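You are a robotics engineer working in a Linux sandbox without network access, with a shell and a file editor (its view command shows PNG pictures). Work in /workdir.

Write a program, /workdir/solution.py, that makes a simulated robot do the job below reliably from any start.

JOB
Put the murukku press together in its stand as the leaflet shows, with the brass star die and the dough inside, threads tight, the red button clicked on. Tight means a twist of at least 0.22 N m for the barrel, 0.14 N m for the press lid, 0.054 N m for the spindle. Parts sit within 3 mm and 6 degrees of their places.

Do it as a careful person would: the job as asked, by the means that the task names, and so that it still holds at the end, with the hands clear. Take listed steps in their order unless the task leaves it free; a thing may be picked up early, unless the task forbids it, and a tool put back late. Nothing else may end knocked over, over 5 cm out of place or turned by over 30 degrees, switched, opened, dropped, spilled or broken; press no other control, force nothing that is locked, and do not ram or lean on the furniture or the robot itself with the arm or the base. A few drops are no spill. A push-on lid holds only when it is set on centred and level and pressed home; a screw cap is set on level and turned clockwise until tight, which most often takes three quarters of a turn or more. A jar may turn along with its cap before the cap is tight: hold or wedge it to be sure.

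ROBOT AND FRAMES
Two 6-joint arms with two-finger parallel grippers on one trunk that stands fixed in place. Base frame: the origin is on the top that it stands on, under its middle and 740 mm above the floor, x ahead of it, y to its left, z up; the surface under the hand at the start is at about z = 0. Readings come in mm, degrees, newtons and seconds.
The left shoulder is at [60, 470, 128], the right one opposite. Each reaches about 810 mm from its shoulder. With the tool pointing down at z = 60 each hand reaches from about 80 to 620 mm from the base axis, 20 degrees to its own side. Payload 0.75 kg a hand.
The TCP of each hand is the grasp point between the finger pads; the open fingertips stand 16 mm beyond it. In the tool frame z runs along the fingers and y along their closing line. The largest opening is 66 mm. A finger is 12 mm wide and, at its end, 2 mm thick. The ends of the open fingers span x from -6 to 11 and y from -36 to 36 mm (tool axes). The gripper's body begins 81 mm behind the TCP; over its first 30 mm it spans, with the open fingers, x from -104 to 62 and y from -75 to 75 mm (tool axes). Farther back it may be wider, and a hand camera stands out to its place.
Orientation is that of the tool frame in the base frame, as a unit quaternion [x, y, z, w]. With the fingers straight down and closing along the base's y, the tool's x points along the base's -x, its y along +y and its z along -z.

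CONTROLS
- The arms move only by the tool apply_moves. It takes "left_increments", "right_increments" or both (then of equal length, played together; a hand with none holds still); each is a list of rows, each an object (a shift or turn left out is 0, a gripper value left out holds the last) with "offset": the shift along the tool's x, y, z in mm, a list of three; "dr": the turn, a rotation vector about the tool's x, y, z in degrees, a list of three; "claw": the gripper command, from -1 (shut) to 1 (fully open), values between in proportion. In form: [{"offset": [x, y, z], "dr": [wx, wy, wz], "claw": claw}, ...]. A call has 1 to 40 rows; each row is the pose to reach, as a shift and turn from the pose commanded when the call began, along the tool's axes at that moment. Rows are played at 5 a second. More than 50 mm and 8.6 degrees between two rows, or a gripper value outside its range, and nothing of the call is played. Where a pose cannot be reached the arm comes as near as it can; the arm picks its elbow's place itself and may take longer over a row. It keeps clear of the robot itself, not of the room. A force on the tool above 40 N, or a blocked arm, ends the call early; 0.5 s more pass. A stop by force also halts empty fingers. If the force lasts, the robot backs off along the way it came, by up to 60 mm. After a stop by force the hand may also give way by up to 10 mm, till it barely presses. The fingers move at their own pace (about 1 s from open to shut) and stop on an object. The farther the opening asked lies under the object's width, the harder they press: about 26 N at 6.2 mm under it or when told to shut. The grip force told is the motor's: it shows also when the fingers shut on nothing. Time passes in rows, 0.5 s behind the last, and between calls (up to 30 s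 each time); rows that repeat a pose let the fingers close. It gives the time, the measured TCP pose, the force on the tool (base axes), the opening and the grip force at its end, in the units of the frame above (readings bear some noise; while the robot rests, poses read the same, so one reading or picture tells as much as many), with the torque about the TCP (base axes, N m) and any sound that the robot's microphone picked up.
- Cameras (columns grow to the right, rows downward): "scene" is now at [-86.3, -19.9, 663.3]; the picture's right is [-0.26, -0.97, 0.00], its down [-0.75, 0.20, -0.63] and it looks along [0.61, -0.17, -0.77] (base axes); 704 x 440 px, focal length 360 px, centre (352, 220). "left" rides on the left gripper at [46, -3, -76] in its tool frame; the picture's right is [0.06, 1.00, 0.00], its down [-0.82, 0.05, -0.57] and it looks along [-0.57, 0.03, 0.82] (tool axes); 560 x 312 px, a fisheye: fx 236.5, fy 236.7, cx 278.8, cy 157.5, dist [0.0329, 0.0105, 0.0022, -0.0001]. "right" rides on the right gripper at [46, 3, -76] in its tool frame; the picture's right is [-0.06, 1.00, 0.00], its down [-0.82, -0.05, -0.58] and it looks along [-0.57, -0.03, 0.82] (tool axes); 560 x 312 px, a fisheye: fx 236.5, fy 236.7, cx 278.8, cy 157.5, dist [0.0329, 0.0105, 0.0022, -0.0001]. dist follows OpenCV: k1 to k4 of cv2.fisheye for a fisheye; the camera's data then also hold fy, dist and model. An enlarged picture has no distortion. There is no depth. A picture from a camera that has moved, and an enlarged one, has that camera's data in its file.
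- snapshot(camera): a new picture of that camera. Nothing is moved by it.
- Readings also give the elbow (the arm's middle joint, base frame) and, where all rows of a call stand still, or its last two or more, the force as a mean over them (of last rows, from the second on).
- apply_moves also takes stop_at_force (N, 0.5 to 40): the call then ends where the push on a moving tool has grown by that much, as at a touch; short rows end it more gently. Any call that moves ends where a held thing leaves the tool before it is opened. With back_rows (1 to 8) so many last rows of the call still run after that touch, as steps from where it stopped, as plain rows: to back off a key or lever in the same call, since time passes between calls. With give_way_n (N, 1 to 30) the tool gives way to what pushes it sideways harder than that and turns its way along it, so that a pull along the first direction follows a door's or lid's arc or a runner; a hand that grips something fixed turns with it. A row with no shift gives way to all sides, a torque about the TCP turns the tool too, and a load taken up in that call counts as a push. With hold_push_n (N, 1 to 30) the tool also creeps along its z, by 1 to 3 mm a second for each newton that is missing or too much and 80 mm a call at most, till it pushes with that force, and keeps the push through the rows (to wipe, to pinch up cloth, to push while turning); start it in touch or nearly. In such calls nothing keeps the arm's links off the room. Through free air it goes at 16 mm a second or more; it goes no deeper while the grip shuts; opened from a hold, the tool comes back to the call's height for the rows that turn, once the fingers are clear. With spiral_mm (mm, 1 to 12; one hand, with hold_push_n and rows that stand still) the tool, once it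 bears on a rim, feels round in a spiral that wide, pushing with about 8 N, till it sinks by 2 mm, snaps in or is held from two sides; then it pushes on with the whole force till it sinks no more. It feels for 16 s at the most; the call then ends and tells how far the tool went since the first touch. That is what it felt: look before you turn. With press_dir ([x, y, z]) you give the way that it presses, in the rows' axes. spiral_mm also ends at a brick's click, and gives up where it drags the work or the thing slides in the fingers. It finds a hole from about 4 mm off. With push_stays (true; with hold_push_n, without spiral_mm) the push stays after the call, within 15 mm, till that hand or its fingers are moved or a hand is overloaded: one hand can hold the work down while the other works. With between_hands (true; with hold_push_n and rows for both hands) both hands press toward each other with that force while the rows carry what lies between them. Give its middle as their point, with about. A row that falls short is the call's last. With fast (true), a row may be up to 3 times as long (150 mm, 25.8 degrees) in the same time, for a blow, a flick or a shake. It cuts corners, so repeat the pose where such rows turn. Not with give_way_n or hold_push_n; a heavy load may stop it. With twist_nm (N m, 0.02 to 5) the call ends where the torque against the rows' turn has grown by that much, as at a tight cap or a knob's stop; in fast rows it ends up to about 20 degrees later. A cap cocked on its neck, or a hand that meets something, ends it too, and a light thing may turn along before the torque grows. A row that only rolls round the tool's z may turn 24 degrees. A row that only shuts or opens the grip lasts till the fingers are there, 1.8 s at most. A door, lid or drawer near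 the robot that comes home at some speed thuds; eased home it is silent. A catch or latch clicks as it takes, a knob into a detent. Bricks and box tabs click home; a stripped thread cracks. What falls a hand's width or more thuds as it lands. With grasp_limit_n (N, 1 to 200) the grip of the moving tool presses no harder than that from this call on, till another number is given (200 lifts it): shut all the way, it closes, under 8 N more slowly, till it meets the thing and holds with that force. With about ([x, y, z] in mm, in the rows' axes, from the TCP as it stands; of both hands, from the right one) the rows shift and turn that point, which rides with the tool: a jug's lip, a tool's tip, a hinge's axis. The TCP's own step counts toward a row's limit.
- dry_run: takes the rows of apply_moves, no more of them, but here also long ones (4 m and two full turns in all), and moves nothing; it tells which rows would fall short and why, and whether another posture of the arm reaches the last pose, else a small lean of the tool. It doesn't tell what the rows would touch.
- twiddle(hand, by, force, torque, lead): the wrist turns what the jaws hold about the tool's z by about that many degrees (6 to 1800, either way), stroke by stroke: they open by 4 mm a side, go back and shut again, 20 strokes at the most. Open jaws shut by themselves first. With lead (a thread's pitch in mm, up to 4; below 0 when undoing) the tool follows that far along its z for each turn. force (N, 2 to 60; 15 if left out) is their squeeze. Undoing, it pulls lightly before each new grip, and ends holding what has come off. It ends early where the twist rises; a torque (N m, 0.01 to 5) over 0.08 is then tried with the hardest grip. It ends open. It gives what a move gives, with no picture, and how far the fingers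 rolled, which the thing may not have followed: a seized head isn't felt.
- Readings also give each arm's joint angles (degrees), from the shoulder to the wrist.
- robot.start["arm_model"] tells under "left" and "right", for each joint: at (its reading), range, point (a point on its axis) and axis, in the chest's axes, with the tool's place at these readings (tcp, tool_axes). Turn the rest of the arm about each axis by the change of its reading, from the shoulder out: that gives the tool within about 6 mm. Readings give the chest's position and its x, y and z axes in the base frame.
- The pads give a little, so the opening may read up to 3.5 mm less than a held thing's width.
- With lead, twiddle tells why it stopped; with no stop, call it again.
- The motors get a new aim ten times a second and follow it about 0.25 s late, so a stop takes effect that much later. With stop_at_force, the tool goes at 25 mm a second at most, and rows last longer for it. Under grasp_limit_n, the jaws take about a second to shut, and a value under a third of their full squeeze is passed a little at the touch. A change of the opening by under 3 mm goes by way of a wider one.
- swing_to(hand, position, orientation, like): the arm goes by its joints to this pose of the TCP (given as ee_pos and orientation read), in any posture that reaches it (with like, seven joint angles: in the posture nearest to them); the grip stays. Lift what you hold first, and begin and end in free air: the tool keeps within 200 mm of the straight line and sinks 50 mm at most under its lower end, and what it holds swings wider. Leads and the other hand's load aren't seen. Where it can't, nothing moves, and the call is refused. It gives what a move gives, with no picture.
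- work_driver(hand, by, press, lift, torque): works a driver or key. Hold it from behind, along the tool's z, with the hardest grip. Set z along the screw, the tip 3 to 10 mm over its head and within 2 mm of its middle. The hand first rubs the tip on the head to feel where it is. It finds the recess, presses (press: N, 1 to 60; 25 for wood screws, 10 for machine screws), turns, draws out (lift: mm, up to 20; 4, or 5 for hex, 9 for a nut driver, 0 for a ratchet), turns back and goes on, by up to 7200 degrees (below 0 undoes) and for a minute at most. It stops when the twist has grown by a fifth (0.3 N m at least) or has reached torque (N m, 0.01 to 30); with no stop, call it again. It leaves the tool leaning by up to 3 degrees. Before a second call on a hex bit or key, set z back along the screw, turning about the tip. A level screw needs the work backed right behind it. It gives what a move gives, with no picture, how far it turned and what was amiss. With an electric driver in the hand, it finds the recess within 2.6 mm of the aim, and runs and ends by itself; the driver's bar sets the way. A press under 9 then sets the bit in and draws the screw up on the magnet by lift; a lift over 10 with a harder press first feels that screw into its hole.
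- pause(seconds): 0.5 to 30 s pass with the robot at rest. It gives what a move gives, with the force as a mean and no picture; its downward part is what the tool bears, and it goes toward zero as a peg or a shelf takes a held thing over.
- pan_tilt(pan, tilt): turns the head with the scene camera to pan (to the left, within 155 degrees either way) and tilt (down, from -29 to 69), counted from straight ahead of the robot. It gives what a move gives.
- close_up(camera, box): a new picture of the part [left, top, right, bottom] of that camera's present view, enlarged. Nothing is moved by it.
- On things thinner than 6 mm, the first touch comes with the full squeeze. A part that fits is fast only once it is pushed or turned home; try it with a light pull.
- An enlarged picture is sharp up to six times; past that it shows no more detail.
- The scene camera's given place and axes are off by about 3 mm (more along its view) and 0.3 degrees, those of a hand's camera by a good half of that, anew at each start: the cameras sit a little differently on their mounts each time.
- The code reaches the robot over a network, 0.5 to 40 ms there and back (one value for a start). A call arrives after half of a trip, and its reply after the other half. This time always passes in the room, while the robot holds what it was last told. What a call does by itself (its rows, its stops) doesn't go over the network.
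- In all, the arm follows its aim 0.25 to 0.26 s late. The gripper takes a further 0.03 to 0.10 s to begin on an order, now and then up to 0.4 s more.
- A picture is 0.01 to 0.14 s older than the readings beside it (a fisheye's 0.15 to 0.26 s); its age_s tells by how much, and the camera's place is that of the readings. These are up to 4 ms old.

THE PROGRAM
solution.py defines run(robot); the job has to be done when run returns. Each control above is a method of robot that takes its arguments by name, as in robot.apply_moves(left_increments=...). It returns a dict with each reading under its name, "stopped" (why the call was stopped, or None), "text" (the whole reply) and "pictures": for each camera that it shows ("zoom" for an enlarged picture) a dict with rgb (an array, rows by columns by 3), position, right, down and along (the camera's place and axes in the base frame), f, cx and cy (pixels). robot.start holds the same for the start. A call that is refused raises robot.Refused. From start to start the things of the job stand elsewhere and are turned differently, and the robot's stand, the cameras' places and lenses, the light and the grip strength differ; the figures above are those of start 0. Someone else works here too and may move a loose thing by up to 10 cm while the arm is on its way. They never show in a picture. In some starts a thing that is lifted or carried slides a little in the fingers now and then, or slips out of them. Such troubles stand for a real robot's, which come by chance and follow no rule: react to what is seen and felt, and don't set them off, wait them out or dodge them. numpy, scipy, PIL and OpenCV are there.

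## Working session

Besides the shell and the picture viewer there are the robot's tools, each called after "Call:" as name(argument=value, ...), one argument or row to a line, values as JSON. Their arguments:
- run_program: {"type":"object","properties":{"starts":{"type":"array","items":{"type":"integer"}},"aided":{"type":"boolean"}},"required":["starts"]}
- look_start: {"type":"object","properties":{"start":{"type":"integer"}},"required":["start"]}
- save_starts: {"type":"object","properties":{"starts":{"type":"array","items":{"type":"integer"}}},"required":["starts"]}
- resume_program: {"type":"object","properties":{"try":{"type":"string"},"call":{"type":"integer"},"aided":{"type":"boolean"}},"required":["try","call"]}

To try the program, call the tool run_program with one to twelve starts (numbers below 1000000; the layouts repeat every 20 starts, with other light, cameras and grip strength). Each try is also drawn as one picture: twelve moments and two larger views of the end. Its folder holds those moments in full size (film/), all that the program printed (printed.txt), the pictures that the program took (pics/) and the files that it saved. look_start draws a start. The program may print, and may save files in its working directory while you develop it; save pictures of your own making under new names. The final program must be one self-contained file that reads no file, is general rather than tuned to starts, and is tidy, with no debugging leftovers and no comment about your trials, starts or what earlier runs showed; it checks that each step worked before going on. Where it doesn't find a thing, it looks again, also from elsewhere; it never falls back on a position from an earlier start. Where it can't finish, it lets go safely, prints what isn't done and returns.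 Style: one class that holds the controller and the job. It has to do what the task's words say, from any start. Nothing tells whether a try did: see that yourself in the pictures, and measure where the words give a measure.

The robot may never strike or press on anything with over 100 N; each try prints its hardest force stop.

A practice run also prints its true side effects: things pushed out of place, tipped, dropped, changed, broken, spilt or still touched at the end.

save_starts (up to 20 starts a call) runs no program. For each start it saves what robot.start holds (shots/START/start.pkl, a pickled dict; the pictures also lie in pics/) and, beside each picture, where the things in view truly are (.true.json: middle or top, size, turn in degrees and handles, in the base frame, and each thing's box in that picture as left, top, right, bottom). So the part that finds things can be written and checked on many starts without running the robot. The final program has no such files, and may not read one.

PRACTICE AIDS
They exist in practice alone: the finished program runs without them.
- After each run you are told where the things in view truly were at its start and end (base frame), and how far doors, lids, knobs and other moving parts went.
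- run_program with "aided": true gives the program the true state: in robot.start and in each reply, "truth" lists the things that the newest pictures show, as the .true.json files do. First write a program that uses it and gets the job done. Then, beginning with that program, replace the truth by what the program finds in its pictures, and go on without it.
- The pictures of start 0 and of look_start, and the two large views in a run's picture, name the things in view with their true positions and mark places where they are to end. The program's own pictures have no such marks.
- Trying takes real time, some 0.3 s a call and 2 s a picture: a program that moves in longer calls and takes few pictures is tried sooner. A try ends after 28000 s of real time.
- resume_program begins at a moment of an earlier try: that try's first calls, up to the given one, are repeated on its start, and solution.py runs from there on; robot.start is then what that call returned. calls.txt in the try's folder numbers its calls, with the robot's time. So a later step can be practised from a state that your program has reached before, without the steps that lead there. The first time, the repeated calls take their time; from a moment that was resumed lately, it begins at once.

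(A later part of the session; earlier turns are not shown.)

```bash
cd /workdir && sed -n 1,520p press.py
```

```text
"""Assemble the murukku press: model-based vision, closed-loop placing, checked steps.

Lengths are in mm, poses are 4 x 4 matrices in the base frame. A part's own frame has its
origin in the middle of its foot and z along its axis.
"""
import itertools
from functools import lru_cache
from types import SimpleNamespace

import cv2
import numpy as np
from scipy.linalg import block_diag
from scipy.spatial import ConvexHull
from scipy.spatial.transform import Rotation

# ---------------------------------------------------------------- poses

UP = np.array([0.0, 0.0, 1.0])


def shift(x=0.0, y=0.0, z=0.0):
    pose = np.eye(4)
    pose[:3, 3] = x, y, z
    return pose


def turn(axis, degrees):
    c, s = np.cos(np.radians(degrees)), np.sin(np.radians(degrees))
    i, j = (axis + 1) % 3, (axis + 2) % 3
    pose = np.eye(4)
    pose[i, i], pose[i, j], pose[j, i], pose[j, j] = c, -s, s, c
    return pose


def inv(pose):
    out = np.eye(4)
    out[:3, :3] = pose[:3, :3].T
    out[:3, 3] = -pose[:3, :3].T @ pose[:3, 3]
    return out


def carry(pose, points):
    return points @ pose[:3, :3].T + pose[:3, 3]


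def to_vector(pose):
    return np.r_[pose[:3, 3], cv2.Rodrigues(np.ascontiguousarray(pose[:3, :3]))[0].ravel()]


def from_vector(vector):
    pose = shift(*vector[:3])
    pose[:3, :3] = cv2.Rodrigues(np.array(vector[3:], float))[0]
    return pose


def between(a, b, share):
    return a @ from_vector(to_vector(inv(a) @ b) * share)


def apart(a, b):
    """Distance (mm) and angle (degrees) between two poses."""
    step = to_vector(inv(a) @ b)
    return np.linalg.norm(step[:3]), np.degrees(np.linalg.norm(step[3:]))


def yaw_of(pose):
    return np.degrees(np.arctan2(pose[1, 0] - pose[0, 1], pose[0, 0] + pose[1, 1]))


def tilt_of(pose):
    return np.degrees(np.arccos(np.clip(pose[2, 2], -1, 1)))


def wrap(degrees, period=360.0):
    return (degrees + period / 2) % period - period / 2


def pointing(heading, pitch):
    """Fingers down, leaning forward by pitch along heading, with the camera trailing."""
    return turn(2, heading) @ turn(1, 180 - pitch)


# ---------------------------------------------------------------- the arms

SIDE = {"left": -1, "right": 1}
JOINT_LOW = np.array([-170, -100, 24, -150, 14, -168.0])
JOINT_HIGH = np.array([170, 66, 172, 150, 122, 168.0])
STICTION = np.array([0.26, 0.7, 0.35, 0.13, 0.12, 0.25])   # degrees of aim that friction swallows
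LASTING = np.array([0.9, 0.9, 1.0, 2.5, 2.5, 3.0, 6, 6, 6])          # how far the joints (degrees) and the
PASSING = np.array([0.15, 0.15, 0.2, 0.4, 0.4, 0.4, 0.8, 0.8, 0.8])  # shoulder (mm) lie off their readings
GIVE = np.array([0.6, 0.4, 0.3, 0.5, 0.5, 3.0])            # degrees that a joint yields to 1 N m
LEVER = np.array([9.0, 9.0, 7.0, 3.0, 3.5, 0.6])           # mm at the fingers for a degree


def shoulder(hand):
    return np.array([60.0, -470.0 * SIDE[hand], 128.0])


def link_frames(hand, joints):
    """The frames of the six joints and, last, of the tool."""
    side, frames = SIDE[hand], [shift(*shoulder(hand))]
    links = (((0, 0, 0), 2, side), ((0, 0, 0), 1, 1), ((59.55, 0, 300), 1, 1),
             ((0, 0, 200), 2, side), ((0, 0, 100), 1, 1), ((0, 0, 199.75), 2, side))
    for (offset, axis, sense), angle in zip(links, joints):
        frames.append(frames[-1] @ shift(*offset) @ turn(axis, sense * angle))
    return frames[1:]


def tool_pose(hand, joints):
    return link_frames(hand, joints)[-1]


def joints_for(hand, pose):
    """Elbow-up joint angles for a tool pose; beyond reach the elbow comes out straight."""
    side, upper, fore = SIDE[hand], np.hypot(59.55, 300), 300.0
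    crook = np.arctan2(59.55, 300)
    x, y, z = pose[:3, 3] - 199.75 * pose[:3, 2] - shoulder(hand)
    bend = np.arccos(np.clip((x * x + y * y + z * z - upper ** 2 - fore ** 2) / (2 * upper * fore), -1, 1))
    lift = np.arctan2(np.hypot(x, y), z) - np.arctan2(fore * np.sin(bend), upper + fore * np.cos(bend)) - crook
    waist = np.arctan2(y, x)
    wrist = (turn(2, np.degrees(waist)) @ turn(1, np.degrees(lift + bend + crook)))[:3, :3].T @ pose[:3, :3]
    return np.degrees([side * waist, lift, bend + crook, side * np.arctan2(wrist[1, 2], wrist[0, 2]),
                       np.arccos(np.clip(wrist[2, 2], -1, 1)), side * np.arctan2(wrist[2, 1], -wrist[2, 0])])


# ---------------------------------------------------------------- shapes

def cone(radius, z0, z1, top=None, x=0.0, hole=False):
    top = radius if top is None else top
    rim = np.exp(2j * np.pi * np.arange(20) / 20)
    corners = [(x + r * c.real, r * c.imag, z) for r, z in ((radius, z0), (top, z1)) for c in rim]
    return SimpleNamespace(planes=None, rims=((radius, z0), (top, z1)), x=x, hole=hole, corners=np.array(corners))


def hull(corners, hole=False):
    corners = np.array(corners, float)
    solid = ConvexHull(corners)
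    creases = [corners[np.delete(face, k)] for i, face in enumerate(solid.simplices)
               for k, j in enumerate(solid.neighbors[i])
               if j > i and solid.equations[i, :3] @ solid.equations[j, :3] < 0.97]
    return SimpleNamespace(planes=np.unique(solid.equations.round(4), axis=0), creases=creases,
                           hole=hole, corners=corners)


def hexagon(flats, z0, z1, top=None, hole=False):
    rim = np.exp(1j * np.radians(30 + 60 * np.arange(6))) / np.sqrt(3)
    return hull([(c.real, c.imag, z) for width, z in ((flats, z0), (top or flats, z1)) for c in width * rim], hole)


def box(xs, ys, zs):
    return hull([(x, y, z) for x in xs for y in ys for z in zs])


@lru_cache(maxsize=128)
def fingers(opening):
    corners = ((-1.5, 0, 16.7), (8.4, 0, 16.7), (-1.5, 1.7, 16.7), (8.4, 1.7, 16.7), (-24, 6.3, -45), (21, 6.3, -45),
               (-18, 30, -45), (22, 32, -42), (26, 6, -62), (26, 34, -62), (-24, 6, -81), (-24, 34, -81),
               (20, 6, -81), (20, 34, -81))
    return [hull([(x, side * (y + opening / 2), z) for x, y, z in corners]) for side in (1, -1)]


def finger_outline(opening):
    """The straight edges of the fingers that their own camera sees against the background."""
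    lines = (((8.0, 0, 16.85), (-1.0, 0, 16.85)), ((-2.5, 0.24, 14.4), (-24.04, 6.28, -45)),
             ((8.8, 2.45, 15.0), (14.9, 16.8, -16.3)))
    creases = [(np.array(line) + [0, opening / 2, 0]) * [1, side, 1] for line in lines for side in (1, -1)]
    return [SimpleNamespace(planes=np.array([[0, 0, 0, 1e3]]), creases=creases, hole=False,
                            corners=np.vstack(creases))]


PALM = [box((-22, 20), (-75, 75), (-115, -81)), box((36, 62), (-12, 12), (-96, -72)),
        box((-106, -20), (-25, 25), (-145, -83)), box((-28, 28), (-30, 30), (-225, -111))]
FOREARM = box((-32, 32), (-36, 36), (-200, 125))
DIE = [cone(23.5, 0, 3)]
SHAPES = {
    "board": [box((-200, 330), (-440, 440), (-12, 0))],
    "leaflet": [hull([(x, y, z) for y in (-210, 210) for x, z in ((-96, 0), (96, 0), (96, 265), (85, 265))])],
    "mat": [cone(40, 0, 2)],
    "pedestal": [cone(12, 0, 12)],
    "holder": [cone(12.5, 0, 25), cone(6.5, 0, 25, hole=True)],
    "stand": [cone(70, 0, 15), cone(70, 15, 18, 67), cone(39, 18, 26), cone(39, 26, 28, 37),
              hexagon(55, 18, 28, hole=True)],
    "sev die": DIE,
    "ribbon die": DIE,
    "cup": [hexagon(54, 0, 22.8), hexagon(54, 22.8, 24, 51.6), cone(24.4, 22.8, 24, 25.6, hole=True),
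            cone(24.4, 13, 22.8, hole=True), cone(18.4, 0, 13, hole=True)],
    "star die": DIE,
    "barrel": [cone(24, 0.5, 94.3), cone(24, 94.3, 95, 23.3), cone(22, 0, 95, hole=True)],
    "dough": [cone(19, 2.5, 57.5)],
    "piston": [cone(20.5, 0.5, 10), cone(20.5, 10, 11, 19.5), cone(8, 11, 30.7), cone(8, 30.7, 32, 6.7)],
    "lid": [cone(28.4, 0.5, 14, 28.1), cone(11, 14, 28), cone(5.5, 26.3, 28, 7, hole=True), cone(5.5, 9, 26.3, hole=True)],
    "spindle": [cone(5, 0, 60.5), cone(11.1, 60.5, 71), cone(11.1, 71, 72, 10), hexagon(9, 72, 82.4),
                hexagon(9, 82.4, 84, 7), cone(3, 84, 93), cone(3, 93, 94, 2)],
    "crank": [cone(11, 0.1, 11.9), box((10, 70), (-6, 6), (4, 8)), cone(5, 9, 19.5, 9.9, x=64),
              cone(9.9, 19.5, 32, 11.5, x=64), cone(11.5, 32, 40.5, 10.6, x=64), cone(10.6, 40.5, 47, 7, x=64),
              hexagon(9.9, 0, 11.9, hole=True)],
    "button": [cone(9, 0, 12.8), cone(9, 12.8, 16, 6)],
}


def inside(shape, points, grow=0.0):
    filled = np.zeros(points.shape[:-1], bool)
    for solid in shape:
        margin = -grow if solid.hole else grow
        if solid.planes is not None:
            hit = (points @ solid.planes[:, :3].T + solid.planes[:, 3]).max(-1) < margin
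        else:
            (r0, z0), (r1, z1) = solid.rims
            z = points[..., 2]
            radius = r0 + (r1 - r0) * np.clip((z - z0) / (z1 - z0), 0, 1)
            ends = abs(margin) if solid.hole else max(margin, 0.0)
            hit = (z > z0 - ends) & (z < z1 + ends) & (np.hypot(points[..., 0] - solid.x, points[..., 1]) < radius + margin)
        filled = filled & ~hit if solid.hole else filled | hit
    return filled


def corners_of(shape):
    return np.vstack([solid.corners for solid in shape if not solid.hole])


def edge_points(shape, eye, step):
    """Points, with their directions, on the creases of a shape and on its limbs as seen from eye."""
    points, directions, done = [np.zeros((0, 3))], [np.zeros((0, 3))], set()

    def add_line(a, b):
        length = np.linalg.norm(b - a)
        count = int(length / step)
        points.append(a + np.outer((np.arange(count) + 0.5) / max(count, 1), b - a))
        directions.append(np.tile((b - a) / length, (count, 1)))

    for solid in shape:
        if solid.planes is not None:
            for a, b in solid.creases:
                add_line(a, b)
            continue
        for radius, z in solid.rims:
            if (radius, z, solid.x) not in done:
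                done.add((radius, z, solid.x))
                count = max(12, int(2 * np.pi * radius / step))
                rim = np.exp(2j * np.pi * np.arange(count) / count)
                points.append(np.c_[solid.x + radius * rim.real, radius * rim.imag, np.full(count, z)])
                directions.append(np.c_[-rim.imag, rim.real, np.zeros(count)])
        (r0, z0), (r1, z1) = solid.rims
        toward = complex(eye[0] - solid.x, eye[1])
        cosine = (r0 + (r1 - r0) * (eye[2] - z0) / (z1 - z0)) / (abs(toward) + 1e-9)
        if not solid.hole and abs(cosine) < 1:
            for c in np.exp(1j * (np.angle(toward) + np.array([1, -1]) * np.arccos(cosine))):
                add_line(*[np.array([solid.x + r * c.real, r * c.imag, z]) for r, z in solid.rims])
    return np.vstack(points), np.vstack(directions)


def hidden(points, eye, shape, pose, grow):
    """Which points a shape hides from the eye."""
    local = carry(inv(pose), points)
    sight = carry(inv(pose), eye) - local
    length = np.linalg.norm(sight, axis=1)
    sight = sight / length[:, None] + 1e-12
    corners, pad = corners_of(shape), max(grow, 0.0)
    a, b = (corners.min(0) - pad - local) / sight, (corners.max(0) + pad - local) / sight
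    enter, leave = np.maximum(np.minimum(a, b).max(1), 0.5), np.minimum(np.maximum(a, b).min(1), length)
    crossing = np.flatnonzero(leave > enter)
    out = np.zeros(len(points), bool)
    if len(crossing):
        along = enter[crossing, None] + np.outer((leave - enter)[crossing], np.linspace(0, 1, 32) ** 1.4)
        out[crossing] = inside(shape, local[crossing, None] + along[..., None] * sight[crossing, None], grow).any(1)
    return out


def skin(shape, step):
    """Points all over the outside of a shape, for clearance checks."""
    solids = [solid for solid in shape if not solid.hole]
    return np.vstack([edge_points(solids, np.array(eye), step)[0] for eye in ((1e4, 0, 0), (0, 1e4, 0))])


WRAPS = {name: hull(corners_of(shape)) for name, shape in SHAPES.items()}
SKINS = {name: skin(shape, 30.0 if name in ("board", "leaflet") else 7.0) for name, shape in SHAPES.items()}
SKINS["leaflet"] = np.array([(x, y, 265 * (x + 96) / 181) for x in range(-96, 90, 15) for y in range(-210, 211, 21)])
COLOURS = {"stand": "black", "barrel": "brass", "lid": "brass", "cup": "brass", "piston": "brass", "star die": "brass",
           "dough": "pale", "spindle": "steel", "crank": "wood", "button": "red"}


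def painted(name):
    """The solids of a part that bear its colour."""
    return SHAPES[name][2:6] if name == "crank" else SHAPES[name]


def core(shape):
    """Points scattered through the inside of a shape."""
    corners = corners_of(shape)
    points = np.random.default_rng(0).uniform(corners.min(0), corners.max(0), (2000, 3))
    return points[inside(shape, points)][:80]


CORES = {name: core(painted(name)) for name in COLOURS}


# ---------------------------------------------------------------- pictures

def camera_pose(picture):
    u, _, v = np.linalg.svd(np.c_[picture["right"], picture["down"], picture["along"]])
    pose = shift(*picture["position"])
    pose[:3, :3] = u @ v
    return pose


def project(picture, camera, points):
    camera = camera.astype(points.dtype)
    local = (points - camera[:3, 3]) @ camera[:3, :3]
    if picture.get("dist") is None:
        plane = local[..., :2] / np.maximum(local[..., 2:], 1e-3)
    else:
        off_axis = np.maximum(np.hypot(local[..., 0], local[..., 1]), 1e-9)
        angle = np.arctan2(off_axis, local[..., 2])
        bent = angle * np.polyval(np.array([*picture["dist"][::-1], 1], points.dtype), angle ** 2)
        plane = local[..., :2] * (bent / off_axis)[..., None]
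    return plane * [picture["f"], picture.get("fy") or picture["f"]] + [picture["cx"] - 0.5, picture["cy"] - 0.5]


def sight_lines(picture, camera, pixels):
    plane = (np.asarray(pixels, float) - [picture["cx"] - 0.5, picture["cy"] - 0.5]) / picture["f"]
    bent = np.maximum(np.linalg.norm(plane, axis=-1, keepdims=True), 1e-9)
    if picture.get("dist") is None:
        angle = np.arctan(bent)
    else:
        angle = bent
        for _ in range(8):
            angle = bent / np.polyval([*picture["dist"][::-1], 1.0], angle ** 2)
    return np.concatenate([plane * np.sin(angle) / bent, np.cos(angle)], -1) @ camera[:3, :3].T


def at_height(picture, camera, pixels, z):
    lines = sight_lines(picture, camera, pixels)
    return camera[:3, 3] + lines * (z - camera[2, 3]) / np.minimum(lines[..., 2:], -1e-3)


def in_view(picture, pixels):
    height, width = picture["rgb"].shape[:2]
    seen = (pixels > 3).all(-1) & (pixels[..., 0] < width - 4) & (pixels[..., 1] < height - 4)
    if picture.get("dist") is not None:
        seen &= np.linalg.norm(pixels - [picture["cx"], picture["cy"]], axis=-1) < 1.12 * picture["f"]
    return seen


def visible_edges(picture, camera, shape, pose, screens=(), spacing=4.0):
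    """The edge points of a shape that a picture should show; screens are (shape, pose, margin)."""
    eye = camera[:3, 3]
    step = np.clip(spacing * np.linalg.norm(eye - pose[:3, 3]) / picture["f"], 0.6, 10.0)
    points, directions = edge_points(shape, carry(inv(pose), eye), step)
    points, directions = carry(pose, points), directions @ pose[:3, :3].T
    keep = in_view(picture, project(picture, camera, points))
    for screen in [(shape, pose, -0.15), *screens]:
        points, directions = points[keep], directions[keep]
        keep = ~hidden(points, eye, *screen) if len(points) else np.zeros(0, bool)
    return points[keep], directions[keep]


def smooth(picture):
    if "smooth" not in picture:
        picture["smooth"] = cv2.GaussianBlur(16 * np.sqrt(picture["rgb"].astype(np.float32) + 8), (0, 0), 0.7)
    return picture["smooth"]


def edge_normals(picture, camera, points, directions):
    pixels = project(picture, camera, points)
    along = project(picture, camera, points + 0.1 * directions) - pixels
    along /= np.linalg.norm(along, axis=1, keepdims=True) + 1e-12
    return pixels, np.c_[-along[:, 1], along[:, 0]]


def nearest_edges(picture, pixels, normals, reach):
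    """Offset along each normal to the likeliest edge within reach pixels, and that edge's strength."""
    steps = np.arange(-np.ceil(reach) - 2, np.ceil(reach) + 3)
    profile = 0
    for side in (-1.5, 0.0, 1.5):
        grid = ((pixels + side * normals[:, ::-1] * [1, -1])[:, None] + steps[:, None] * normals[:, None]).astype(np.float32)
        profile = profile + cv2.remap(smooth(picture), grid, None, cv2.INTER_LINEAR, borderMode=cv2.BORDER_REPLICATE) / 3
    slope = np.linalg.norm(profile[:, 2:] - profile[:, :-2], axis=2) / 2
    before, here, after, steps = slope[:, :-2], slope[:, 1:-1], slope[:, 2:], steps[2:-2]
    merit = np.sqrt(np.minimum(here, 40)) * np.exp(-0.5 * (steps / (0.7 * reach)) ** 2)
    merit *= (here > before) & (here >= after) & (here > 2.0)
    best = np.arange(len(pixels)), merit.argmax(1)
    offset = steps[best[1]] + 0.5 * (before - after)[best] / np.minimum((before - 2 * here + after)[best], -1e-6)
    found = merit[best] > 0
    return offset * found, here[best] * found


def edge_support(picture, pixels, normals, spread):
    """How well the picture bears out edges of these normals, give or take spread pixels (0 to 1 each)."""
    shrink = max(1.0, spread / 3)
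    key = "support", round(spread)
    if key not in picture:
        small = cv2.resize(smooth(picture), None, fx=1 / shrink, fy=1 / shrink, interpolation=cv2.INTER_AREA)
        dx, dy = cv2.Sobel(small, -1, 1, 0, scale=1 / 8), cv2.Sobel(small, -1, 0, 1, scale=1 / 8)
        xx, xy, yy = (dx * dx).sum(2), (dx * dy).sum(2), (dy * dy).sum(2)
        power = [np.sqrt(np.abs(xx * c.real ** 2 + 2 * xy * c.real * c.imag + yy * c.imag ** 2))
                 for c in np.exp(1j * np.pi * np.arange(8) / 8).tolist()]
        maps = []
        for k in range(8):
            clear = np.maximum(power[k] - 1.2 * power[k - 4], 0)
            clear = clear / (clear + 5)
            maps.append(cv2.GaussianBlur(cv2.dilate(clear, np.ones((3, 3), np.uint8)) if spread > 2 else clear, (0, 0), 0.8))
        picture[key] = np.array(maps), shrink
    maps, shrink = picture[key]
    sector = np.round(np.arctan2(normals[..., 1], normals[..., 0]) * 8 / np.pi).astype(int) % 8
    at = ((pixels + 0.5) / shrink).astype(int)
    return maps[sector, np.clip(at[..., 1], 0, maps.shape[1] - 1), np.clip(at[..., 0], 0, maps.shape[2] - 1)]


def leeway(mm, degrees):
    """Root of a pose's covariance, from standard deviations along and about its axes."""
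    return np.diag(np.r_[np.broadcast_to(mm, 3), np.radians(np.broadcast_to(degrees, 3))] + 1e-6)


def unknown(pose, mm=0.0, degrees=0.0):
    """A pose to be fitted, with how far it may be off along and about its own axes."""
    return SimpleNamespace(pose=pose.copy(), prior=pose.copy(), spread=leeway(mm, degrees), doubt=None)


def surprise(link):
    """How far a fitted pose lies from its prior, in standard deviations."""
    return np.linalg.solve(link.spread, to_vector(inv(link.prior) @ link.pose))


def product(chain):
    pose = np.eye(4)
    for link in chain:
        pose = pose @ getattr(link, "pose", link)
    return pose


def fit_edges(pictures, eye, bodies, screens, reaches):
    """Fit the unknown links in the chains of the eye and the bodies to the edges in the pictures.

    bodies maps names to (shape, chain), screens lists (shape, chain, margin) that only hide things,
    reaches gives the search width in mm for each round. Returns for each body the share of its
    edge points that were met and their number.
    """
    chains = [eye] + [chain for _, chain in bodies.values()]
    links = list({id(link): link for chain in chains for link in chain if hasattr(link, "pose")}.values())
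    column = {id(link): 6 * k for k, link in enumerate(links)}
    spread = block_diag(*[link.spread for link in links])
    samples, tally = {}, {}
    for round_, reach in enumerate(reaches):
        normal_matrix = np.eye(len(spread))
        pull = -np.concatenate([surprise(link) for link in links])
        camera = product(eye)
        poses = {name: product(chain) for name, (_, chain) in bodies.items()}
        tally = {name: np.zeros(2) for name in bodies}
        for k, picture in enumerate(pictures):
            for name, (shape, chain) in bodies.items():
                pose = poses[name]
                if round_ % 4 == 0:
                    others = [(bodies[other][0], poses[other], -0.15) for other in bodies if other != name]
                    others += [(solid, product(place), margin) for solid, place, margin in screens]
                    points, directions = visible_edges(picture, camera, shape, pose, others)
                    samples[k, name] = carry(inv(pose), points), directions @ pose[:3, :3]
                if len(samples[k, name][0]) < 5:
                    continue
                points, directions = carry(pose, samples[k, name][0]), samples[k, name][1] @ pose[:3, :3].T
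                scale = picture["f"] / np.linalg.norm(points - camera[:3, 3], axis=1).mean()
                width = np.clip(reach * scale, 2.0, 30.0)
                pixels, normals = edge_normals(picture, camera, points, directions)
                offset, strength = nearest_edges(picture, pixels, normals, width)
                moved = project(picture, camera, points[:, None] + 0.01 * np.eye(3)) - pixels[:, None]
                gain = (moved * normals[:, None]).sum(2) / 0.01
                jacobian = np.zeros((len(points), len(spread)))
                for links_here, sense in ((chain, 1), (eye, -1)):
                    for depth, link in enumerate(links_here):
                        if id(link) in column:
                            frame = product(links_here[:depth + 1])
                            twist = np.c_[gain @ frame[:3, :3], np.cross(points - frame[:3, 3], gain) @ frame[:3, :3]]
                            jacobian[:, column[id(link)]:column[id(link)] + 6] += sense * twist
                jacobian = jacobian @ spread
                weight = strength / (strength + 6) / (1 + (offset / (0.4 * width)) ** 2)
                weight /= (0.3 ** 2 + (0.1 * scale) ** 2) * (1 + len(points) / 40)
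                normal_matrix += (jacobian.T * weight) @ jacobian
                pull += (jacobian.T * weight) @ offset
                tally[name] += ((strength > 0) & (np.abs(offset) < max(1.2, 0.6 * scale))).sum(), len(points)
        doubt = np.linalg.inv(normal_matrix)
        step = spread @ doubt @ pull
        for link in links:
            own = slice(column[id(link)], column[id(link)] + 6)
            link.pose, link.doubt = link.pose @ from_vector(step[own]), doubt[own, own]
    return {name: (met / max(count, 1), int(count)) for name, (met, count) in tally.items()}


def best_move(views, camera, frame, spread, tries=1500):
    """The rigid move of some edges that fits the pictures best.

    views lists each picture with the (points, directions) of each thing in it. The move is drawn in
    the given frame, with the given leeway, and narrowed down round the best draws.
    """
    eye, random = inv(frame) @ camera, np.random.default_rng(0)
    free = np.diag(spread) > 1e-5
    draws, marks = random.normal(size=(tries, 6)) * free, []

    def seen(picture, local, draws):
        moves = draws @ spread.T
        turned = local @ Rotation.from_rotvec(moves[:, 3:]).as_matrix().transpose(0, 2, 1)
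        return project(picture, eye, (turned + moves[:, None, :3]).astype(np.float32))

    for picture, edges in views:
        weight = np.concatenate([np.full(len(points), 1 / (len(points) + 30)) for points, _ in edges])
        if len(weight) >= 8:
            some = np.linspace(0, len(weight) - 1, min(len(weight), 260)).astype(int)
            points, directions = (np.vstack(column)[some] for column in zip(*edges))
            pixels, normals = edge_normals(picture, camera, points, directions)
            local = carry(inv(frame), points)
            scatter = np.median(np.linalg.norm(seen(picture, local, draws[:40]) - pixels, axis=2))
            marks.append((picture, local, normals, scatter, weight[some] / weight[some].sum()))
    if not marks:
        return np.eye(4)
    for width in (0.4, 0.2, 0.1, 0.05):
        merit = np.mean([edge_support(picture, seen(picture, local, draws), normals, max(2.0, 0.9 * width * scatter)) @ weight
                         for picture, local, normals, scatter, weight in marks], axis=0)
        order = np.argsort(0.003 * (draws ** 2).sum(1) - merit)
        best = draws[order[0]]
        draws = np.repeat(draws[order[:int(width * 100)]], int(tries / width / 170), axis=0)
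        draws += 0.8 * width * random.normal(size=draws.shape) * free * random.random((len(draws), 1))
    return frame @ from_vector(spread @ best) @ inv(frame)
```

```bash
cd /workdir && sed -n 520,1130p press.py
```

```text
    return frame @ from_vector(spread @ best) @ inv(frame)


def ramp(values, low, high):
    return np.clip((values - low) / (high - low), 0, 1)


def tint(picture, colour):
    """How much each pixel has that colour (0 to 1), judged against the pale ground."""
    if "tints" not in picture:
        logs = np.log(cv2.GaussianBlur(picture["rgb"], (0, 0), 1).astype(np.float32) + 6)
        some = logs[::6, ::6].reshape(-1, 3)
        red, green, blue = (logs - np.median(some[some[:, 1] > np.median(some[:, 1])], axis=0)).transpose(2, 0, 1)
        warm, rich = red - green, green - blue
        yellow = ramp(rich - warm, 0.08, 0.2) * ramp(warm, -0.2, -0.12)
        glare = ramp(picture["rgb"][..., 0].astype(np.float32), 235, 250)
        grey = ramp(np.abs(warm) + np.abs(rich), 0.3, 0.2)
        contrast = ramp(cv2.morphologyEx(green, cv2.MORPH_GRADIENT, np.ones((9, 9))), 0.1, 0.25)
        picture["tints"] = {
            "brass": yellow * np.maximum(0.3 + 0.7 * ramp(rich, 0.4, 0.6), glare),
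            "pale": yellow * ramp(rich, 0.65, 0.45),
            "wood": ramp(warm, 0.15, 0.24) * ramp(rich, 0.08, 0.16) * ramp(rich - warm, 0.3, 0.15),
            "red": ramp(warm - rich, 0.25, 0.45),
            "black": grey * ramp(green, -0.55, -0.75),
            "steel": cv2.dilate(ramp(blue - red, 0.03, 0.08) * ramp(green, -0.7, -0.45), np.ones((5, 5))) * contrast}
    return picture["tints"][colour]


def resampled(picture, lens, size):
    """A pinhole picture as another lens at the same place would give it."""
    scale = lens["f"] / picture["f"]
    offset = [lens[key] - 0.5 - scale * (picture[key] - 0.5) for key in ("cx", "cy")]
    return cv2.warpAffine(picture["rgb"], np.c_[scale * np.eye(2), offset], size, borderMode=cv2.BORDER_REPLICATE)


def attitudes(name, tilts):
    """The ways in which a part may be turned when it is tipped by one of the tilts."""
    for tilt in tilts:
        yaws = range(0, 360, 10 if name in ("crank", "spindle") else 20) if tilt % 180 or name == "crank" else [0]
        spins = range(0, 60, 20 if tilt % 180 else 10) if name in ("cup", "stand") else [0]
        for yaw, spin in itertools.product(yaws, spins):
            yield turn(2, yaw) @ turn(0, tilt) @ turn(2, spin)


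def outline_of(picture, camera, corners):
    return cv2.convexHull(project(picture, camera, corners).astype(np.float32))[:, 0]


def sample(image, pixels):
    at = np.round(pixels).astype(int)
    return image[np.clip(at[..., 1], 0, image.shape[0] - 1), np.clip(at[..., 0], 0, image.shape[1] - 1)]


def slide_over(picture, camera, name, pose, moves, free):
    """How well a part's edges and colour are met (about 0 to 1) when its image is moved by each of the moves.

    Only the free pixels count.
    """
    points, directions = visible_edges(picture, camera, SHAPES[name], pose, spacing=7.0)
    if len(points) < 8:
        return np.zeros(len(moves))
    pixels, normals = edge_normals(picture, camera, points, directions)
    core = carry(pose, CORES[name])
    inner = project(picture, camera, core)
    rim = outline_of(picture, camera, carry(pose, corners_of(painted(name))))
    rim = np.vstack([rim, (rim + np.roll(rim, 1, 0)) / 2]) - inner.mean(0)
    margin = 3 * picture["f"] / np.linalg.norm(core[0] - camera[:3, 3])
    halo = inner.mean(0) + rim * (1 + margin / np.linalg.norm(rim, axis=1, keepdims=True))

    def mean(values, places, otherwise):
        weight = sample(free, places + moves[:, None]) * 0.8 + 0.2
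        return ((values - otherwise) * (weight > 0.5)).sum(1) / weight.sum(1) + otherwise

    colour = tint(picture, COLOURS[name])
    edges = mean(edge_support(picture, pixels + moves[:, None], normals, 3), pixels, 0.0)
    fill = mean(sample(colour, inner + moves[:, None]), inner, 0.0)
    spill = mean(sample(colour, halo + moves[:, None]), halo, 0.0)
    return edges * fill * (1 - 0.7 * spill) / 0.6


# ---------------------------------------------------------------- the job

BOARD_TOP = 12.0
PINCH = np.array([3.0, 0.0, 12.0])      # where the finger ends hold a thing, in the tool frame
ANY, SIXTHS = range(0, 360, 10), range(0, 360, 60)
FITTINGS = {"leaflet": (233, 200, 0), "mat": (-100, -150, 0), "holder": (20, -250, 0), "pedestal": (30, 250, 0),
            "ribbon die": (30, 170, 12), "sev die": (30, 330, 12)}      # on the board, from the stand


def hold(height, width, sides=ANY, x=0.0):
    """Where a part is pinched, how wide it is there and from which headings."""
    return SimpleNamespace(site=shift(x, 0, height), width=width, sides=sides)


def step(onto, rest, hover, down, sunk, grasp, toppled, turns=ANY, steepest=50, righting=None, squeeze=200, lean=5):
    """How a part goes in. rest is where its foot comes to lie over the stand's foot; from there it is aimed at the
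    height hover, lowered toward down and taken as entered below sunk. toppled lists the tilts it may be found at;
    lean is the tilt in degrees that it may seem to have in its place.
    """
    return SimpleNamespace(**locals())


def thread(height, depth, opening, pitch, travel, stop, tight):
    """Where the fingers turn a part, the rise in twist that ends a stroke, and the twist that is read, with the
    wrist's friction of about 0.11 N m in it, when the part is surely tight.
    """
    return SimpleNamespace(**locals())


STEPS = {
    "cup": step("stand", 18, 14, 4, 7, hold(18, 54, range(30, 360, 60)), (18, 90), SIXTHS, 40),
    "star die": step("cup", 31, 17, None, None, hold(1, 47), (20,), steepest=30, lean=10),
    "barrel": step("cup", 40, 6, -1, 2.5, hold(80, 48), (90,), righting=hold(62, 48)),
    "dough": step("barrel", 34, 100, 55, 70, hold(52, 38), (90,), righting=hold(38, 38), squeeze=12, lean=15),
    "piston": step("barrel", 94, 39, 15, 25, hold(24, 16), (20, 40, 120), steepest=40, lean=10),
    "lid": step("barrel", 125, 7, -1, 2.5, hold(22.5, 22), (22,)),
    "spindle": step("lid", 147, 3, -2, 2.5, hold(65, 22), (84,), steepest=60),
    "crank": step("spindle", 203, 26, 16, 19.5, hold(7, 22, [0]), (88, -88), SIXTHS, 30, hold(29, 23, x=64), lean=12),
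    "button": step("spindle", 215, 14, 4, 7.5, hold(10, 18), (90,), lean=12),
}
THREADS = {"barrel": thread(75, 5, 64, 2.0, 6, 0.12, 0.41), "lid": thread(4, 8, 66, 2.0, 6, 0.10, 0.34),
           "spindle": thread(61, -8, 36, 4.0, 16, 0.05, 0.24)}
RUN_HOME = 0.26         # N m of twist that the wrist's friction alone never reads
FIRST_TURN = 44.0       # degrees by which the hand that brings the spindle starts its thread


class PressAssembler:
    """Drives the robot and does the job. A step that does not go as planned raises a RuntimeError."""

    def __init__(self, robot):
        self.robot = robot
        self.things = {}
        self.built = ["stand"]
        self.turned = dict.fromkeys(STEPS, 0.0)
        self.fast = set()           # parts that may be joined to the press, and must not be pulled
        self.guessed = False        # whether the barrel has lain on its side, so that its foot is a guess
        self.dead_ends = []
        self.arms = {hand: SimpleNamespace(error=np.zeros(18), doubt=np.diag(np.r_[LASTING, PASSING] ** 2), joints=None,
                                           slack=np.zeros(6), mount=None, held=None, grip=None, width=0.0, parked=False)
                     for hand in SIDE}
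        self.lenses = robot.start["pictures"]
        self.note(robot.start)
        for hand, arm in self.arms.items():
            arm.mount = inv(self.pose(hand)) @ camera_pose(self.lenses[hand])

    # ------------------------------------------------------------ moving

    def note(self, reply):
        """Take in the readings of a reply."""
        self.reply = reply
        for hand, arm in self.arms.items():
            read = shift(*reply[hand + "_ee_pos"])
            read[:3, :3] = Rotation.from_quat(reply[hand + "_orientation"]).as_matrix()
            joints = joints_for(hand, read)
            if arm.joints is not None:
                way = np.abs(joints - arm.joints) @ LEVER
                self.forget(hand, np.exp(-way / 200), min(way / 8, 0.4))
            arm.joints, arm.opening = joints, reply[hand + "_gripper_width"]
            if arm.held == "button" and any(sound in reply["text"] for sound in ("snap", "click")):
                self.fast.add("button")
            if arm.held == "button" and "heard: pop" in reply["text"]:
                self.fast.discard("button")
        return reply

    def forget(self, hand, kept, fresh):
        """Let the passing part of the arm's error, the play in its gears, fade and take on new doubt."""
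        arm, fade = self.arms[hand], np.repeat([1.0, kept], 9)
        arm.error = arm.error * fade
        arm.doubt = arm.doubt * np.outer(fade, fade)
        arm.doubt[9:, 9:] += np.diag(PASSING ** 2) * max(1 - kept ** 2, fresh ** 2)

    def pose(self, hand, more=0.0):
        """Where the tool truly is, as well as that is known."""
        arm = self.arms[hand]
        error = arm.error[:9] + arm.error[9:] + more
        return shift(*error[6:]) @ tool_pose(hand, arm.joints + error[:6])

    def reading(self, hand, pose):
        """What the joints read when the tool is truly at pose."""
        error = self.arms[hand].error[:9] + self.arms[hand].error[9:]
        return joints_for(hand, shift(*-error[6:]) @ pose) - error[:6]

    def belief(self, hand):
        """The tool's pose as an unknown to be fitted; its gain leads from the fit back to the arm's error."""
        arm, link = self.arms[hand], unknown(self.pose(hand))
        effect = np.array([to_vector(inv(link.pose) @ self.pose(hand, 0.01 * step)) / 0.01 for step in np.eye(9)]).T
        effect = np.c_[effect, effect]
        link.spread = np.linalg.cholesky(effect @ arm.doubt @ effect.T + leeway(0.1, 0.02) ** 2)
        link.gain = np.linalg.solve(link.spread, effect @ arm.doubt).T
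        return link

    def learn(self, hand, link):
        arm = self.arms[hand]
        arm.error = arm.error + link.gain @ surprise(link)
        arm.doubt = arm.doubt - link.gain @ (np.eye(6) - link.doubt) @ link.gain.T

    def move(self, hand, *goals, speed=40.0, opening=None, touch=False):
        """Go through the goals on straight lines, at speed mm a row; touch tells that the hand may be held up."""
        path = [self.pose(hand)]
        for goal in goals:
            mm, degrees = apart(path[-1], goal)
            count = int(np.ceil(max(mm / speed, degrees / min(7.0, max(2.0, speed / 4)), 1)))
            path += [between(path[-1], goal, k / count) for k in range(1, count + 1)]
        if apart(path[-2], path[-1])[0] > 12:
            path.insert(-1, between(path[-2], path[-1], 0.75))
        self.play(hand, [self.reading(hand, pose) for pose in path[1:]], opening, touch)

    def play(self, hand, steps, opening=None, touch=False):
        """Go through joint readings, aiming past the joints' friction. The arm's slack is how far its aim leads."""
        arm = self.arms[hand]
        before, last, slack = arm.joints, arm.joints, np.clip(arm.slack, -STICTION - 0.25, STICTION + 0.25)
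        aim = last_aim = tool_pose(hand, before + arm.slack)
        rows = []
        for joints in steps:
            moving = np.abs(joints - last) * LEVER > 0.2
            slack = np.where(moving, np.sign(joints - last) * STICTION, slack)
            last = np.where(moving, joints, last)
            goal = tool_pose(hand, joints + slack)
            mm, degrees = apart(last_aim, goal)
            count = int(np.ceil(max(mm / 49, degrees / 8.4, 1)))
            for k in range(1, count + 1):
                change = to_vector(inv(aim) @ between(last_aim, goal, k / count))
                rows.append({"offset": change[:3].tolist(), "dr": np.degrees(change[3:]).tolist()})
            last_aim = goal
        if len(rows) > 40:
            self.play(hand, steps[:len(steps) // 2], opening, touch)
            return self.play(hand, steps[len(steps) // 2:], opening, touch)
        if opening is not None:
            rows[0]["claw"] = float(np.clip(opening / 33 - 1, -1, 1))
        stopped = self.send(hand, rows)
        if arm.held and arm.opening < arm.width - 4:
            raise RuntimeError(f"the {self.slipped(hand)} has slipped")
        if stopped:
            raise RuntimeError(f"the {hand} arm was {stopped}")
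        lag = steps[-1] + slack - arm.joints
        arm.slack = lag if touch else np.clip(lag, -STICTION, STICTION)
        if np.abs(steps[-1] - before).max() < 5:
            arm.slack += 0.5 * np.clip(lag - arm.slack, -0.5, 0.5)

    def slipped(self, hand):
        """Note that the held part has left the fingers, or hangs in them by its thin end; returns its name."""
        arm = self.arms[hand]
        name, arm.held = arm.held, None
        if name == "spindle" and arm.opening > 3:
            drop = (89 if arm.opening < 7 else 78) - carry(inv(arm.grip), PINCH)[2]
            arm.grip, arm.width = arm.grip @ shift(0, 0, -drop), arm.opening
            if (self.pose(hand) @ arm.grip)[2, 3] > BOARD_TOP + 22:
                arm.held = name
        return name

    def send(self, hand, rows, **options):
        """Play rows as they are; returns why they were stopped, if they were."""
        arm = self.arms[hand]
        stopped = self.note(self.robot.apply_moves(**{hand + "_increments": rows}, **options))["stopped"]
        arm.parked = False
        if stopped:
            arm.slack = np.zeros(6)
        return stopped

    def calm(self, hand):
        """Wait till the arm is at rest, since a picture is older than the readings beside it."""
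        for _ in range(6):
            before = self.pose(hand)
            self.note(self.robot.pause(seconds=0.5))
            if apart(before, self.pose(hand))[0] < 0.5:
                break

    def settle(self, hand, goal, point=PINCH, within=0.6, height=2.0, tries=6):
        """Aim at the goal over again till the readings put a point of the hand there; tells whether they do."""
        for k in range(tries + 1):
            miss = carry(self.pose(hand), point) - carry(goal, point)
            if np.hypot(*miss[:2]) < within and abs(miss[2]) < height:
                return True
            if k < tries:
                self.move(hand, goal, speed=8)
        return False

    @staticmethod
    def leaning(hand, joints, force):
        """The aim that makes an arm at these joint readings lean straight down with that force."""
        frames = link_frames(hand, joints)
        pinch = carry(frames[-1], PINCH)
        axes = [SIDE[hand] * frame[:3, 2] if k in (0, 3, 5) else frame[:3, 1] for k, frame in enumerate(frames)]
        torques = np.array([axis @ np.cross(pinch - frame[:3, 3], -UP) for axis, frame in zip(axes, frames)]) / 1000
        return joints + force * torques * GIVE

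    def bear(self, hand, force):
        """Lean straight down with that force; 0 eases off."""
        self.play(hand, [self.leaning(hand, self.arms[hand].joints, force)] * 3, touch=True)

    def roll(self, hand, degrees, stride=24.0, **options):
< truncated lines 292-357 >
... not in self.built))
        before = {name: self.things.pop(name) for name in missing if name in self.things}
        for name, pose in before.items():
            merit, pose = self.refined(picture, camera, name, pose, self.free_pixels(picture, camera))
            if merit > 0.4:
                self.things[name] = pose
                missing.remove(name)
        for toppled, least in ((False, 0.7), (True, 0.3)):
            found = {}
            while missing:
                for name in missing:
                    if name not in found:
                        found[name] = self.spot(picture, camera, name, (0, *STEPS[name].toppled) if toppled else (0,))
                best = max(missing, key=lambda name: found[name][0])
                if found[best][0] < least:
                    break
                self.things[best] = found[best][1]
                missing.remove(best)
                found = {name: (merit, pose) for name, (merit, pose) in found.items()
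                         if pose is None or apart(pose, self.things[best])[0] > 150}
        self.things.update({name: before[name] for name in missing if name in before})

    def search(self, name):
        """Look for a part from the head, then in its place in the press, then from each hand."""
        self.survey()
        if name not in self.things:
            self.things[name] = self.rest(name)
            self.view(self.nearer_hand(), self.things[name], STEPS[name].hover)
            self.sighted(self.nearer_hand(), name, 3)
        for hand, (y, heading) in itertools.product(SIDE, ((250, 45), (400, 0), (120, 90))):
            if name not in self.things:
                self.clear_for(hand)
                self.travel(hand, shift(300, -y * SIDE[hand], 200) @ pointing(heading * SIDE[hand], 0))
                self.look(hand)
                self.find_parts(self.seen, self.pose(hand) @ self.arms[hand].mount, [name])
        if name not in self.things:
            raise RuntimeError(f"the {name} is not in sight")

    def view(self, hand, pose, height):
        """Take a hand to where its camera looks steeply down on a place from well over that height."""
        outward = np.degrees(np.arctan2(*(pose[:3, 3] - shoulder(hand))[1::-1]))
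        self.clear_for(hand)
        self.travel(hand, self.leaned(hand, shift(*pose[:3, 3] + (height + 55) * UP) @ pointing(outward, -10), PINCH))

    def sighted(self, hand, name, loose):
        """Whether a look shows the part about where it is thought to be; if not, that thought is given up."""
        try:
            self.look(hand, name, loose)
        except RuntimeError:
            return False
        return True

    def look_round(self, hand, name, pose):
        """Look for a part near a pose at which the hand's camera has just missed it."""
        camera = self.pose(hand) @ self.arms[hand].mount
        around = pose[:3, 3] + list(itertools.product((-70, 70), (-70, 70), (0, 30)))
        self.find_parts(self.close_picture(hand, camera, around), camera, [name])
        self.dead_ends.append((name, pose))

    def ground(self, points):
        """The height of what lies fixed under each point."""
        heights = np.zeros(len(points))
        for name in ("board", "mat", "pedestal", "stand"):
            if name in self.things:
                local = carry(inv(self.things[name]), points) * [1, 1, 0]
                for solid in SHAPES[name]:
                    low, high = solid.corners[:, 2].min(), solid.corners[:, 2].max()
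                    over = inside([SimpleNamespace(**{**vars(solid), "hole": False})], local + (low + high) / 2 * UP)
                    heights[over] = self.things[name][2, 3] + (low if solid.hole else high)
        return heights if "board" in self.things else heights + BOARD_TOP

    def resting(self, picture, camera, name, attitude, pixel):
        """The pose of a part that rests in that attitude with the middle of its colour seen at the pixel."""
        middle, body = carry(attitude, CORES[name].mean(0)), carry(attitude, np.vstack([SKINS[name], CORES[name]]))
        z = middle[2] - body[:, 2].min() + BOARD_TOP
        for _ in range(3):
            foot = at_height(picture, camera, pixel, z) - middle
            z += (self.ground(body + foot) - (body + foot)[:, 2]).max()
        return shift(*at_height(picture, camera, pixel, z) - middle) @ attitude

    def free_pixels(self, picture, camera):
        """Where a picture is not taken up by things that are already known."""
        free = np.ones(picture["rgb"].shape[:2], np.uint8)
        for name, pose in self.things.items():
            for solid in SHAPES[name] if name not in ("board", "mat", "pedestal", "stand") else ():
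                corners = carry(pose, solid.corners)
                if not solid.hole and (carry(inv(camera), corners)[:, 2] > 20).all():
                    outline = np.clip(outline_of(picture, camera, corners), -1e4, 1e4).astype(np.int32)
                    cv2.fillConvexPoly(free, outline, 0)
        return cv2.erode(free, np.ones((5, 5), np.uint8))

    def spot(self, picture, camera, name, tilts):
        """How well a part is met where it fits the picture best, tipped by one of the tilts, and its pose there."""
        free, size = self.free_pixels(picture, camera), np.ptp(CORES[name], axis=0).max()
        patches = (tint(picture, COLOURS[name]) * free > 0.5).astype(np.uint8)
        _, _, boxes, centres = cv2.connectedComponentsWithStats(cv2.morphologyEx(patches, cv2.MORPH_OPEN, np.ones((3, 3))))
        found = []
        for (left, top, width, height, area), centre in zip(boxes[1:], centres[1:]):
            place = at_height(picture, camera, centre, BOARD_TOP)
            scale = picture["f"] / np.linalg.norm(place - camera[:3, 3])
            if area < 0.04 * (size * scale) ** 2 or max(width, height) > 250 * scale or not 0 < place[0] < 750:
                continue
            pace = max(3, int(size * scale / 20))
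            moves = np.mgrid[left - 2 * pace:left + width + 2 * pace:pace, top - 2 * pace:top + height + 2 * pace:pace]
            moves = moves.reshape(2, -1).T - centre
            for attitude in attitudes(name, tilts):
                pose = self.resting(picture, camera, name, attitude, centre)
                merit = slide_over(picture, camera, name, pose, moves, free)
                found.append((merit.max(), attitude, centre + moves[merit.argmax()]))
        fits = [self.refined(picture, camera, name, self.resting(picture, camera, name, attitude, pixel), free)
                for _, attitude, pixel in sorted(found, key=lambda one: -one[0])[:4]]
        return max(fits, key=lambda one: one[0], default=(0.0, None))

    def refined(self, picture, camera, name, pose, free):
        """A part's pose fitted to the picture, with its merit; poses that a close look has refuted count less."""
        middle, upright = CORES[name].mean(0), tilt_of(pose) < 3
        link = unknown(pose @ shift(*middle), (4, 4, 0.1), (0, 0, 8)) if upright else unknown(pose @ shift(*middle), 3, 8)
        bodies = {name: (SHAPES[name], [link, shift(*-middle)])}
        screens = [(SHAPES[other], [place], 1.0) for other, place in self.things.items() if other != "board"]
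        met, _ = fit_edges([picture], [camera], bodies, screens, (4, 3, 2, 2, 1.5, 1))[name]
        pose = product(bodies[name][1])
        refuted = sum(other == name and np.abs(carry(place, SKINS[name]).mean(0) - carry(pose, SKINS[name]).mean(0)).max() < 12
                      and place[:3, 2] @ pose[:3, 2] > 0.97 for other, place in self.dead_ends)
        merit = met * slide_over(picture, camera, name, pose, np.zeros((1, 2)), free)[0]
        return merit * (1 if upright else 0.85) * 0.6 ** refuted, pose

    # ------------------------------------------------------------ looking with a hand

    def wide_picture(self, camera):
        return dict(self.robot.snapshot(camera=camera)["pictures"][camera])

    def close_picture(self, camera, pose, points):
        """An enlarged picture round the points from a camera that stands at pose."""
        lens = self.lenses[camera]
        height, width = lens["rgb"].shape[:2]
        pixels = np.clip(project(lens, pose, points), 0, [width, height])
        middle = (pixels.min(0) + pixels.max(0)) / 2
        half = np.maximum((pixels.max(0) - pixels.min(0)) / 2 + 0.03 * lens["f"], 0.1 * lens["f"])
        frame = np.r_[np.maximum(middle - half, 0), np.minimum(middle + half, [width, height])]
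        return dict(self.robot.close_up(camera=camera, box=[int(v) for v in frame])["pictures"]["zoom"])

    def calibrate_mount(self, hand):
        """Find how the camera sits on the hand from the outline of its own fingers."""
        arm = self.arms[hand]
        outline = finger_outline(arm.opening)
        picture = self.close_picture(hand, arm.mount, np.array([[3, -45, 10], [3, 45, 10], [-20, 0, -20.0]]))
        edges = visible_edges(picture, arm.mount, outline, np.eye(4))
        found = best_move([(picture, [edges])], arm.mount, np.eye(4), leeway(2.5, 0))
        mount = unknown(arm.mount, 2.0, 0.2)
        mount.pose = inv(found) @ arm.mount
        met, _ = fit_edges([picture], [mount], {"fingers": (outline, [])}, [], (2, 1.5, 1, 1, 0.6, 0.6))["fingers"]
        if met > 0.6:
            arm.mount = mount.pose
        return met > 0.6

    def look(self, hand, focus=None, loose=0.0, wide=True, slid=0.6):
        """Find the hand's true pose, that of the focus and that of the held part from the hand's camera.

        The focus may be loose mm off its known place, the held part slid mm off its known grip.
        """
        self.calm(hand)
        arm, tool = self.arms[hand], self.belief(hand)
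        eye = [tool, arm.mount]
        bodies = {name: (SHAPES[name], self.loose_pose(name, loose if name == focus else None))
                  for name in self.things if name != "leaflet"}
        screens = [(SHAPES["leaflet"], [self.things["leaflet"]], 8.0), (fingers(arm.opening), [tool], 1.2)]
        load = [(SHAPES[arm.held], [tool, arm.grip], 1.0 + slid)] if arm.held else []
        pictures = []
        if wide:
            pictures.append(self.wide_picture(hand))
            self.shake_down(pictures, eye, tool, bodies, screens + load)
            fit_edges(pictures, eye, bodies, screens + load, (4, 3, 2, 2))
        if focus:
            subject = carry(self.things[focus], self.telling_points(focus))
            if arm.held:
                subject = np.vstack([subject, carry(tool.pose @ arm.grip, self.telling_points(arm.held, True))])
            pictures.append(self.close_picture(hand, product(eye), subject))
        press = [(*body, 0.0) for name, body in bodies.items() if name in self.built]
        if arm.held:
            held = self.fit_grip(hand, pictures[-1], tool, screens + press, slid)
            load = [(*held[arm.held], 1.0)]
        if focus and loose:
            self.shake_down(pictures[-1:], eye, bodies[focus][1][0], {focus: bodies[focus]}, screens + load + press)
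        elif focus:
            self.shake_down(pictures, eye, tool, bodies, screens + load)
        if arm.held:
            bodies.update(held)
        met = fit_edges(pictures, eye, bodies, screens, (2, 1.5, 1.2, 1, 0.8, 0.6, 0.6))
        self.seen = pictures[-1]
        if focus in STEPS and focus not in self.built and met[focus][0] < 0.55:
            del self.things[focus]
            raise RuntimeError(f"the {focus} is not where it was")
        if focus in self.built and met[focus][0] < 0.4 and met[focus][1] > 100:
            raise RuntimeError(f"the {focus} is not seen in its place")
        if arm.held and met[arm.held][0] < 0.5:
            raise RuntimeError(f"the {arm.held} has shifted in the fingers")
        self.learn(hand, tool)
        if focus and loose:
            self.things[focus] = product(bodies[focus][1])
        if arm.held:
            arm.grip = product(held[arm.held][1][1:])

    def fit_grip(self, hand, picture, tool, screens, slid):
        """The held part as a body to be fitted; a wider slide counts only where it meets the picture clearly better."""
        arm, best = self.arms[hand], (-1.0, None)
        for mm in (slid, 3.0, 8.0):
            pinch = unknown(shift(*PINCH), (mm, 0.4, mm), 0.5 + mm * np.array([1, 2, 1]))
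            chain = [tool.pose, pinch, shift(*-PINCH) @ arm.grip]
            eye, body = [tool.pose @ arm.mount], {arm.held: (SHAPES[arm.held], chain)}
            self.shake_down([picture], eye, pinch, body, screens)
            met, _ = fit_edges([picture], eye, body, screens, (1.5, 1, 0.6))[arm.held]
            if met > best[0] + 0.15:
                best = met, {arm.held: (SHAPES[arm.held], [tool, *chain[1:]])}
            if best[0] > 0.75:
                break
        return best[1]

    @staticmethod
    def shake_down(pictures, eye, link, bodies, screens):
        """Search one unknown link, in the eye's chain or in the bodies', over all its leeway."""
        camera, poses = product(eye), {name: product(chain) for name, (_, chain) in bodies.items()}
        blinds = [(shape, product(chain), margin) for shape, chain, margin in screens]
        views = [(picture, [visible_edges(picture, camera, shape, poses[name], blinds + [
            (bodies[other][0], poses[other], -0.15) for other in bodies if other != name], spacing=7.0)
            for name, (shape, _) in bodies.items()]) for picture in pictures]
        chain = eye if link is eye[0] else next(iter(bodies.values()))[1]
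        frame = product(chain[:[id(one) for one in chain].index(id(link)) + 1])
        move = best_move(views, camera, frame, 1.3 * link.spread)
        link.pose = link.pose @ inv(frame) @ (inv(move) if chain is eye else move) @ frame

    def loose_pose(self, name, loose):
        """A thing's pose as a chain to be fitted; without loose it serves as a landmark."""
        pose, middle = self.things[name], SKINS[name].mean(0) * [0, 0, 1]
        if loose:
            spin = 2 * loose if name in ("cup", "crank") else 0
            return [unknown(pose @ shift(*middle), loose, (1.5 * loose, 1.5 * loose, spin)), shift(*-middle)]
        if loose == 0 or name in self.built:
            return [unknown(pose, 0.2, (0.1, 0.1, 0.5))]
        if tilt_of(pose) > 1:
            return [unknown(pose, 1.5, 3)]
        return [unknown(pose, (1, 1, 0.1), (0, 0, 0.2 if name == "board" else 2))]

    @staticmethod
    def telling_points(name, held=False):
        """The part of a thing that a close look should take in."""
        points = SKINS[name]
        if name == "stand":
            return points[points[:, 2] > 20]
        if name == "crank":
            return points[points[:, 0] < 30] if held else points
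        return points if held else points[points[:, 2] > points[:, 2].max() - 40]

    def find_flats(self, hand):
        """Find how the spindle's hexagon is turned, in the picture just taken or else from another side."""
        for _ in range(4):
```

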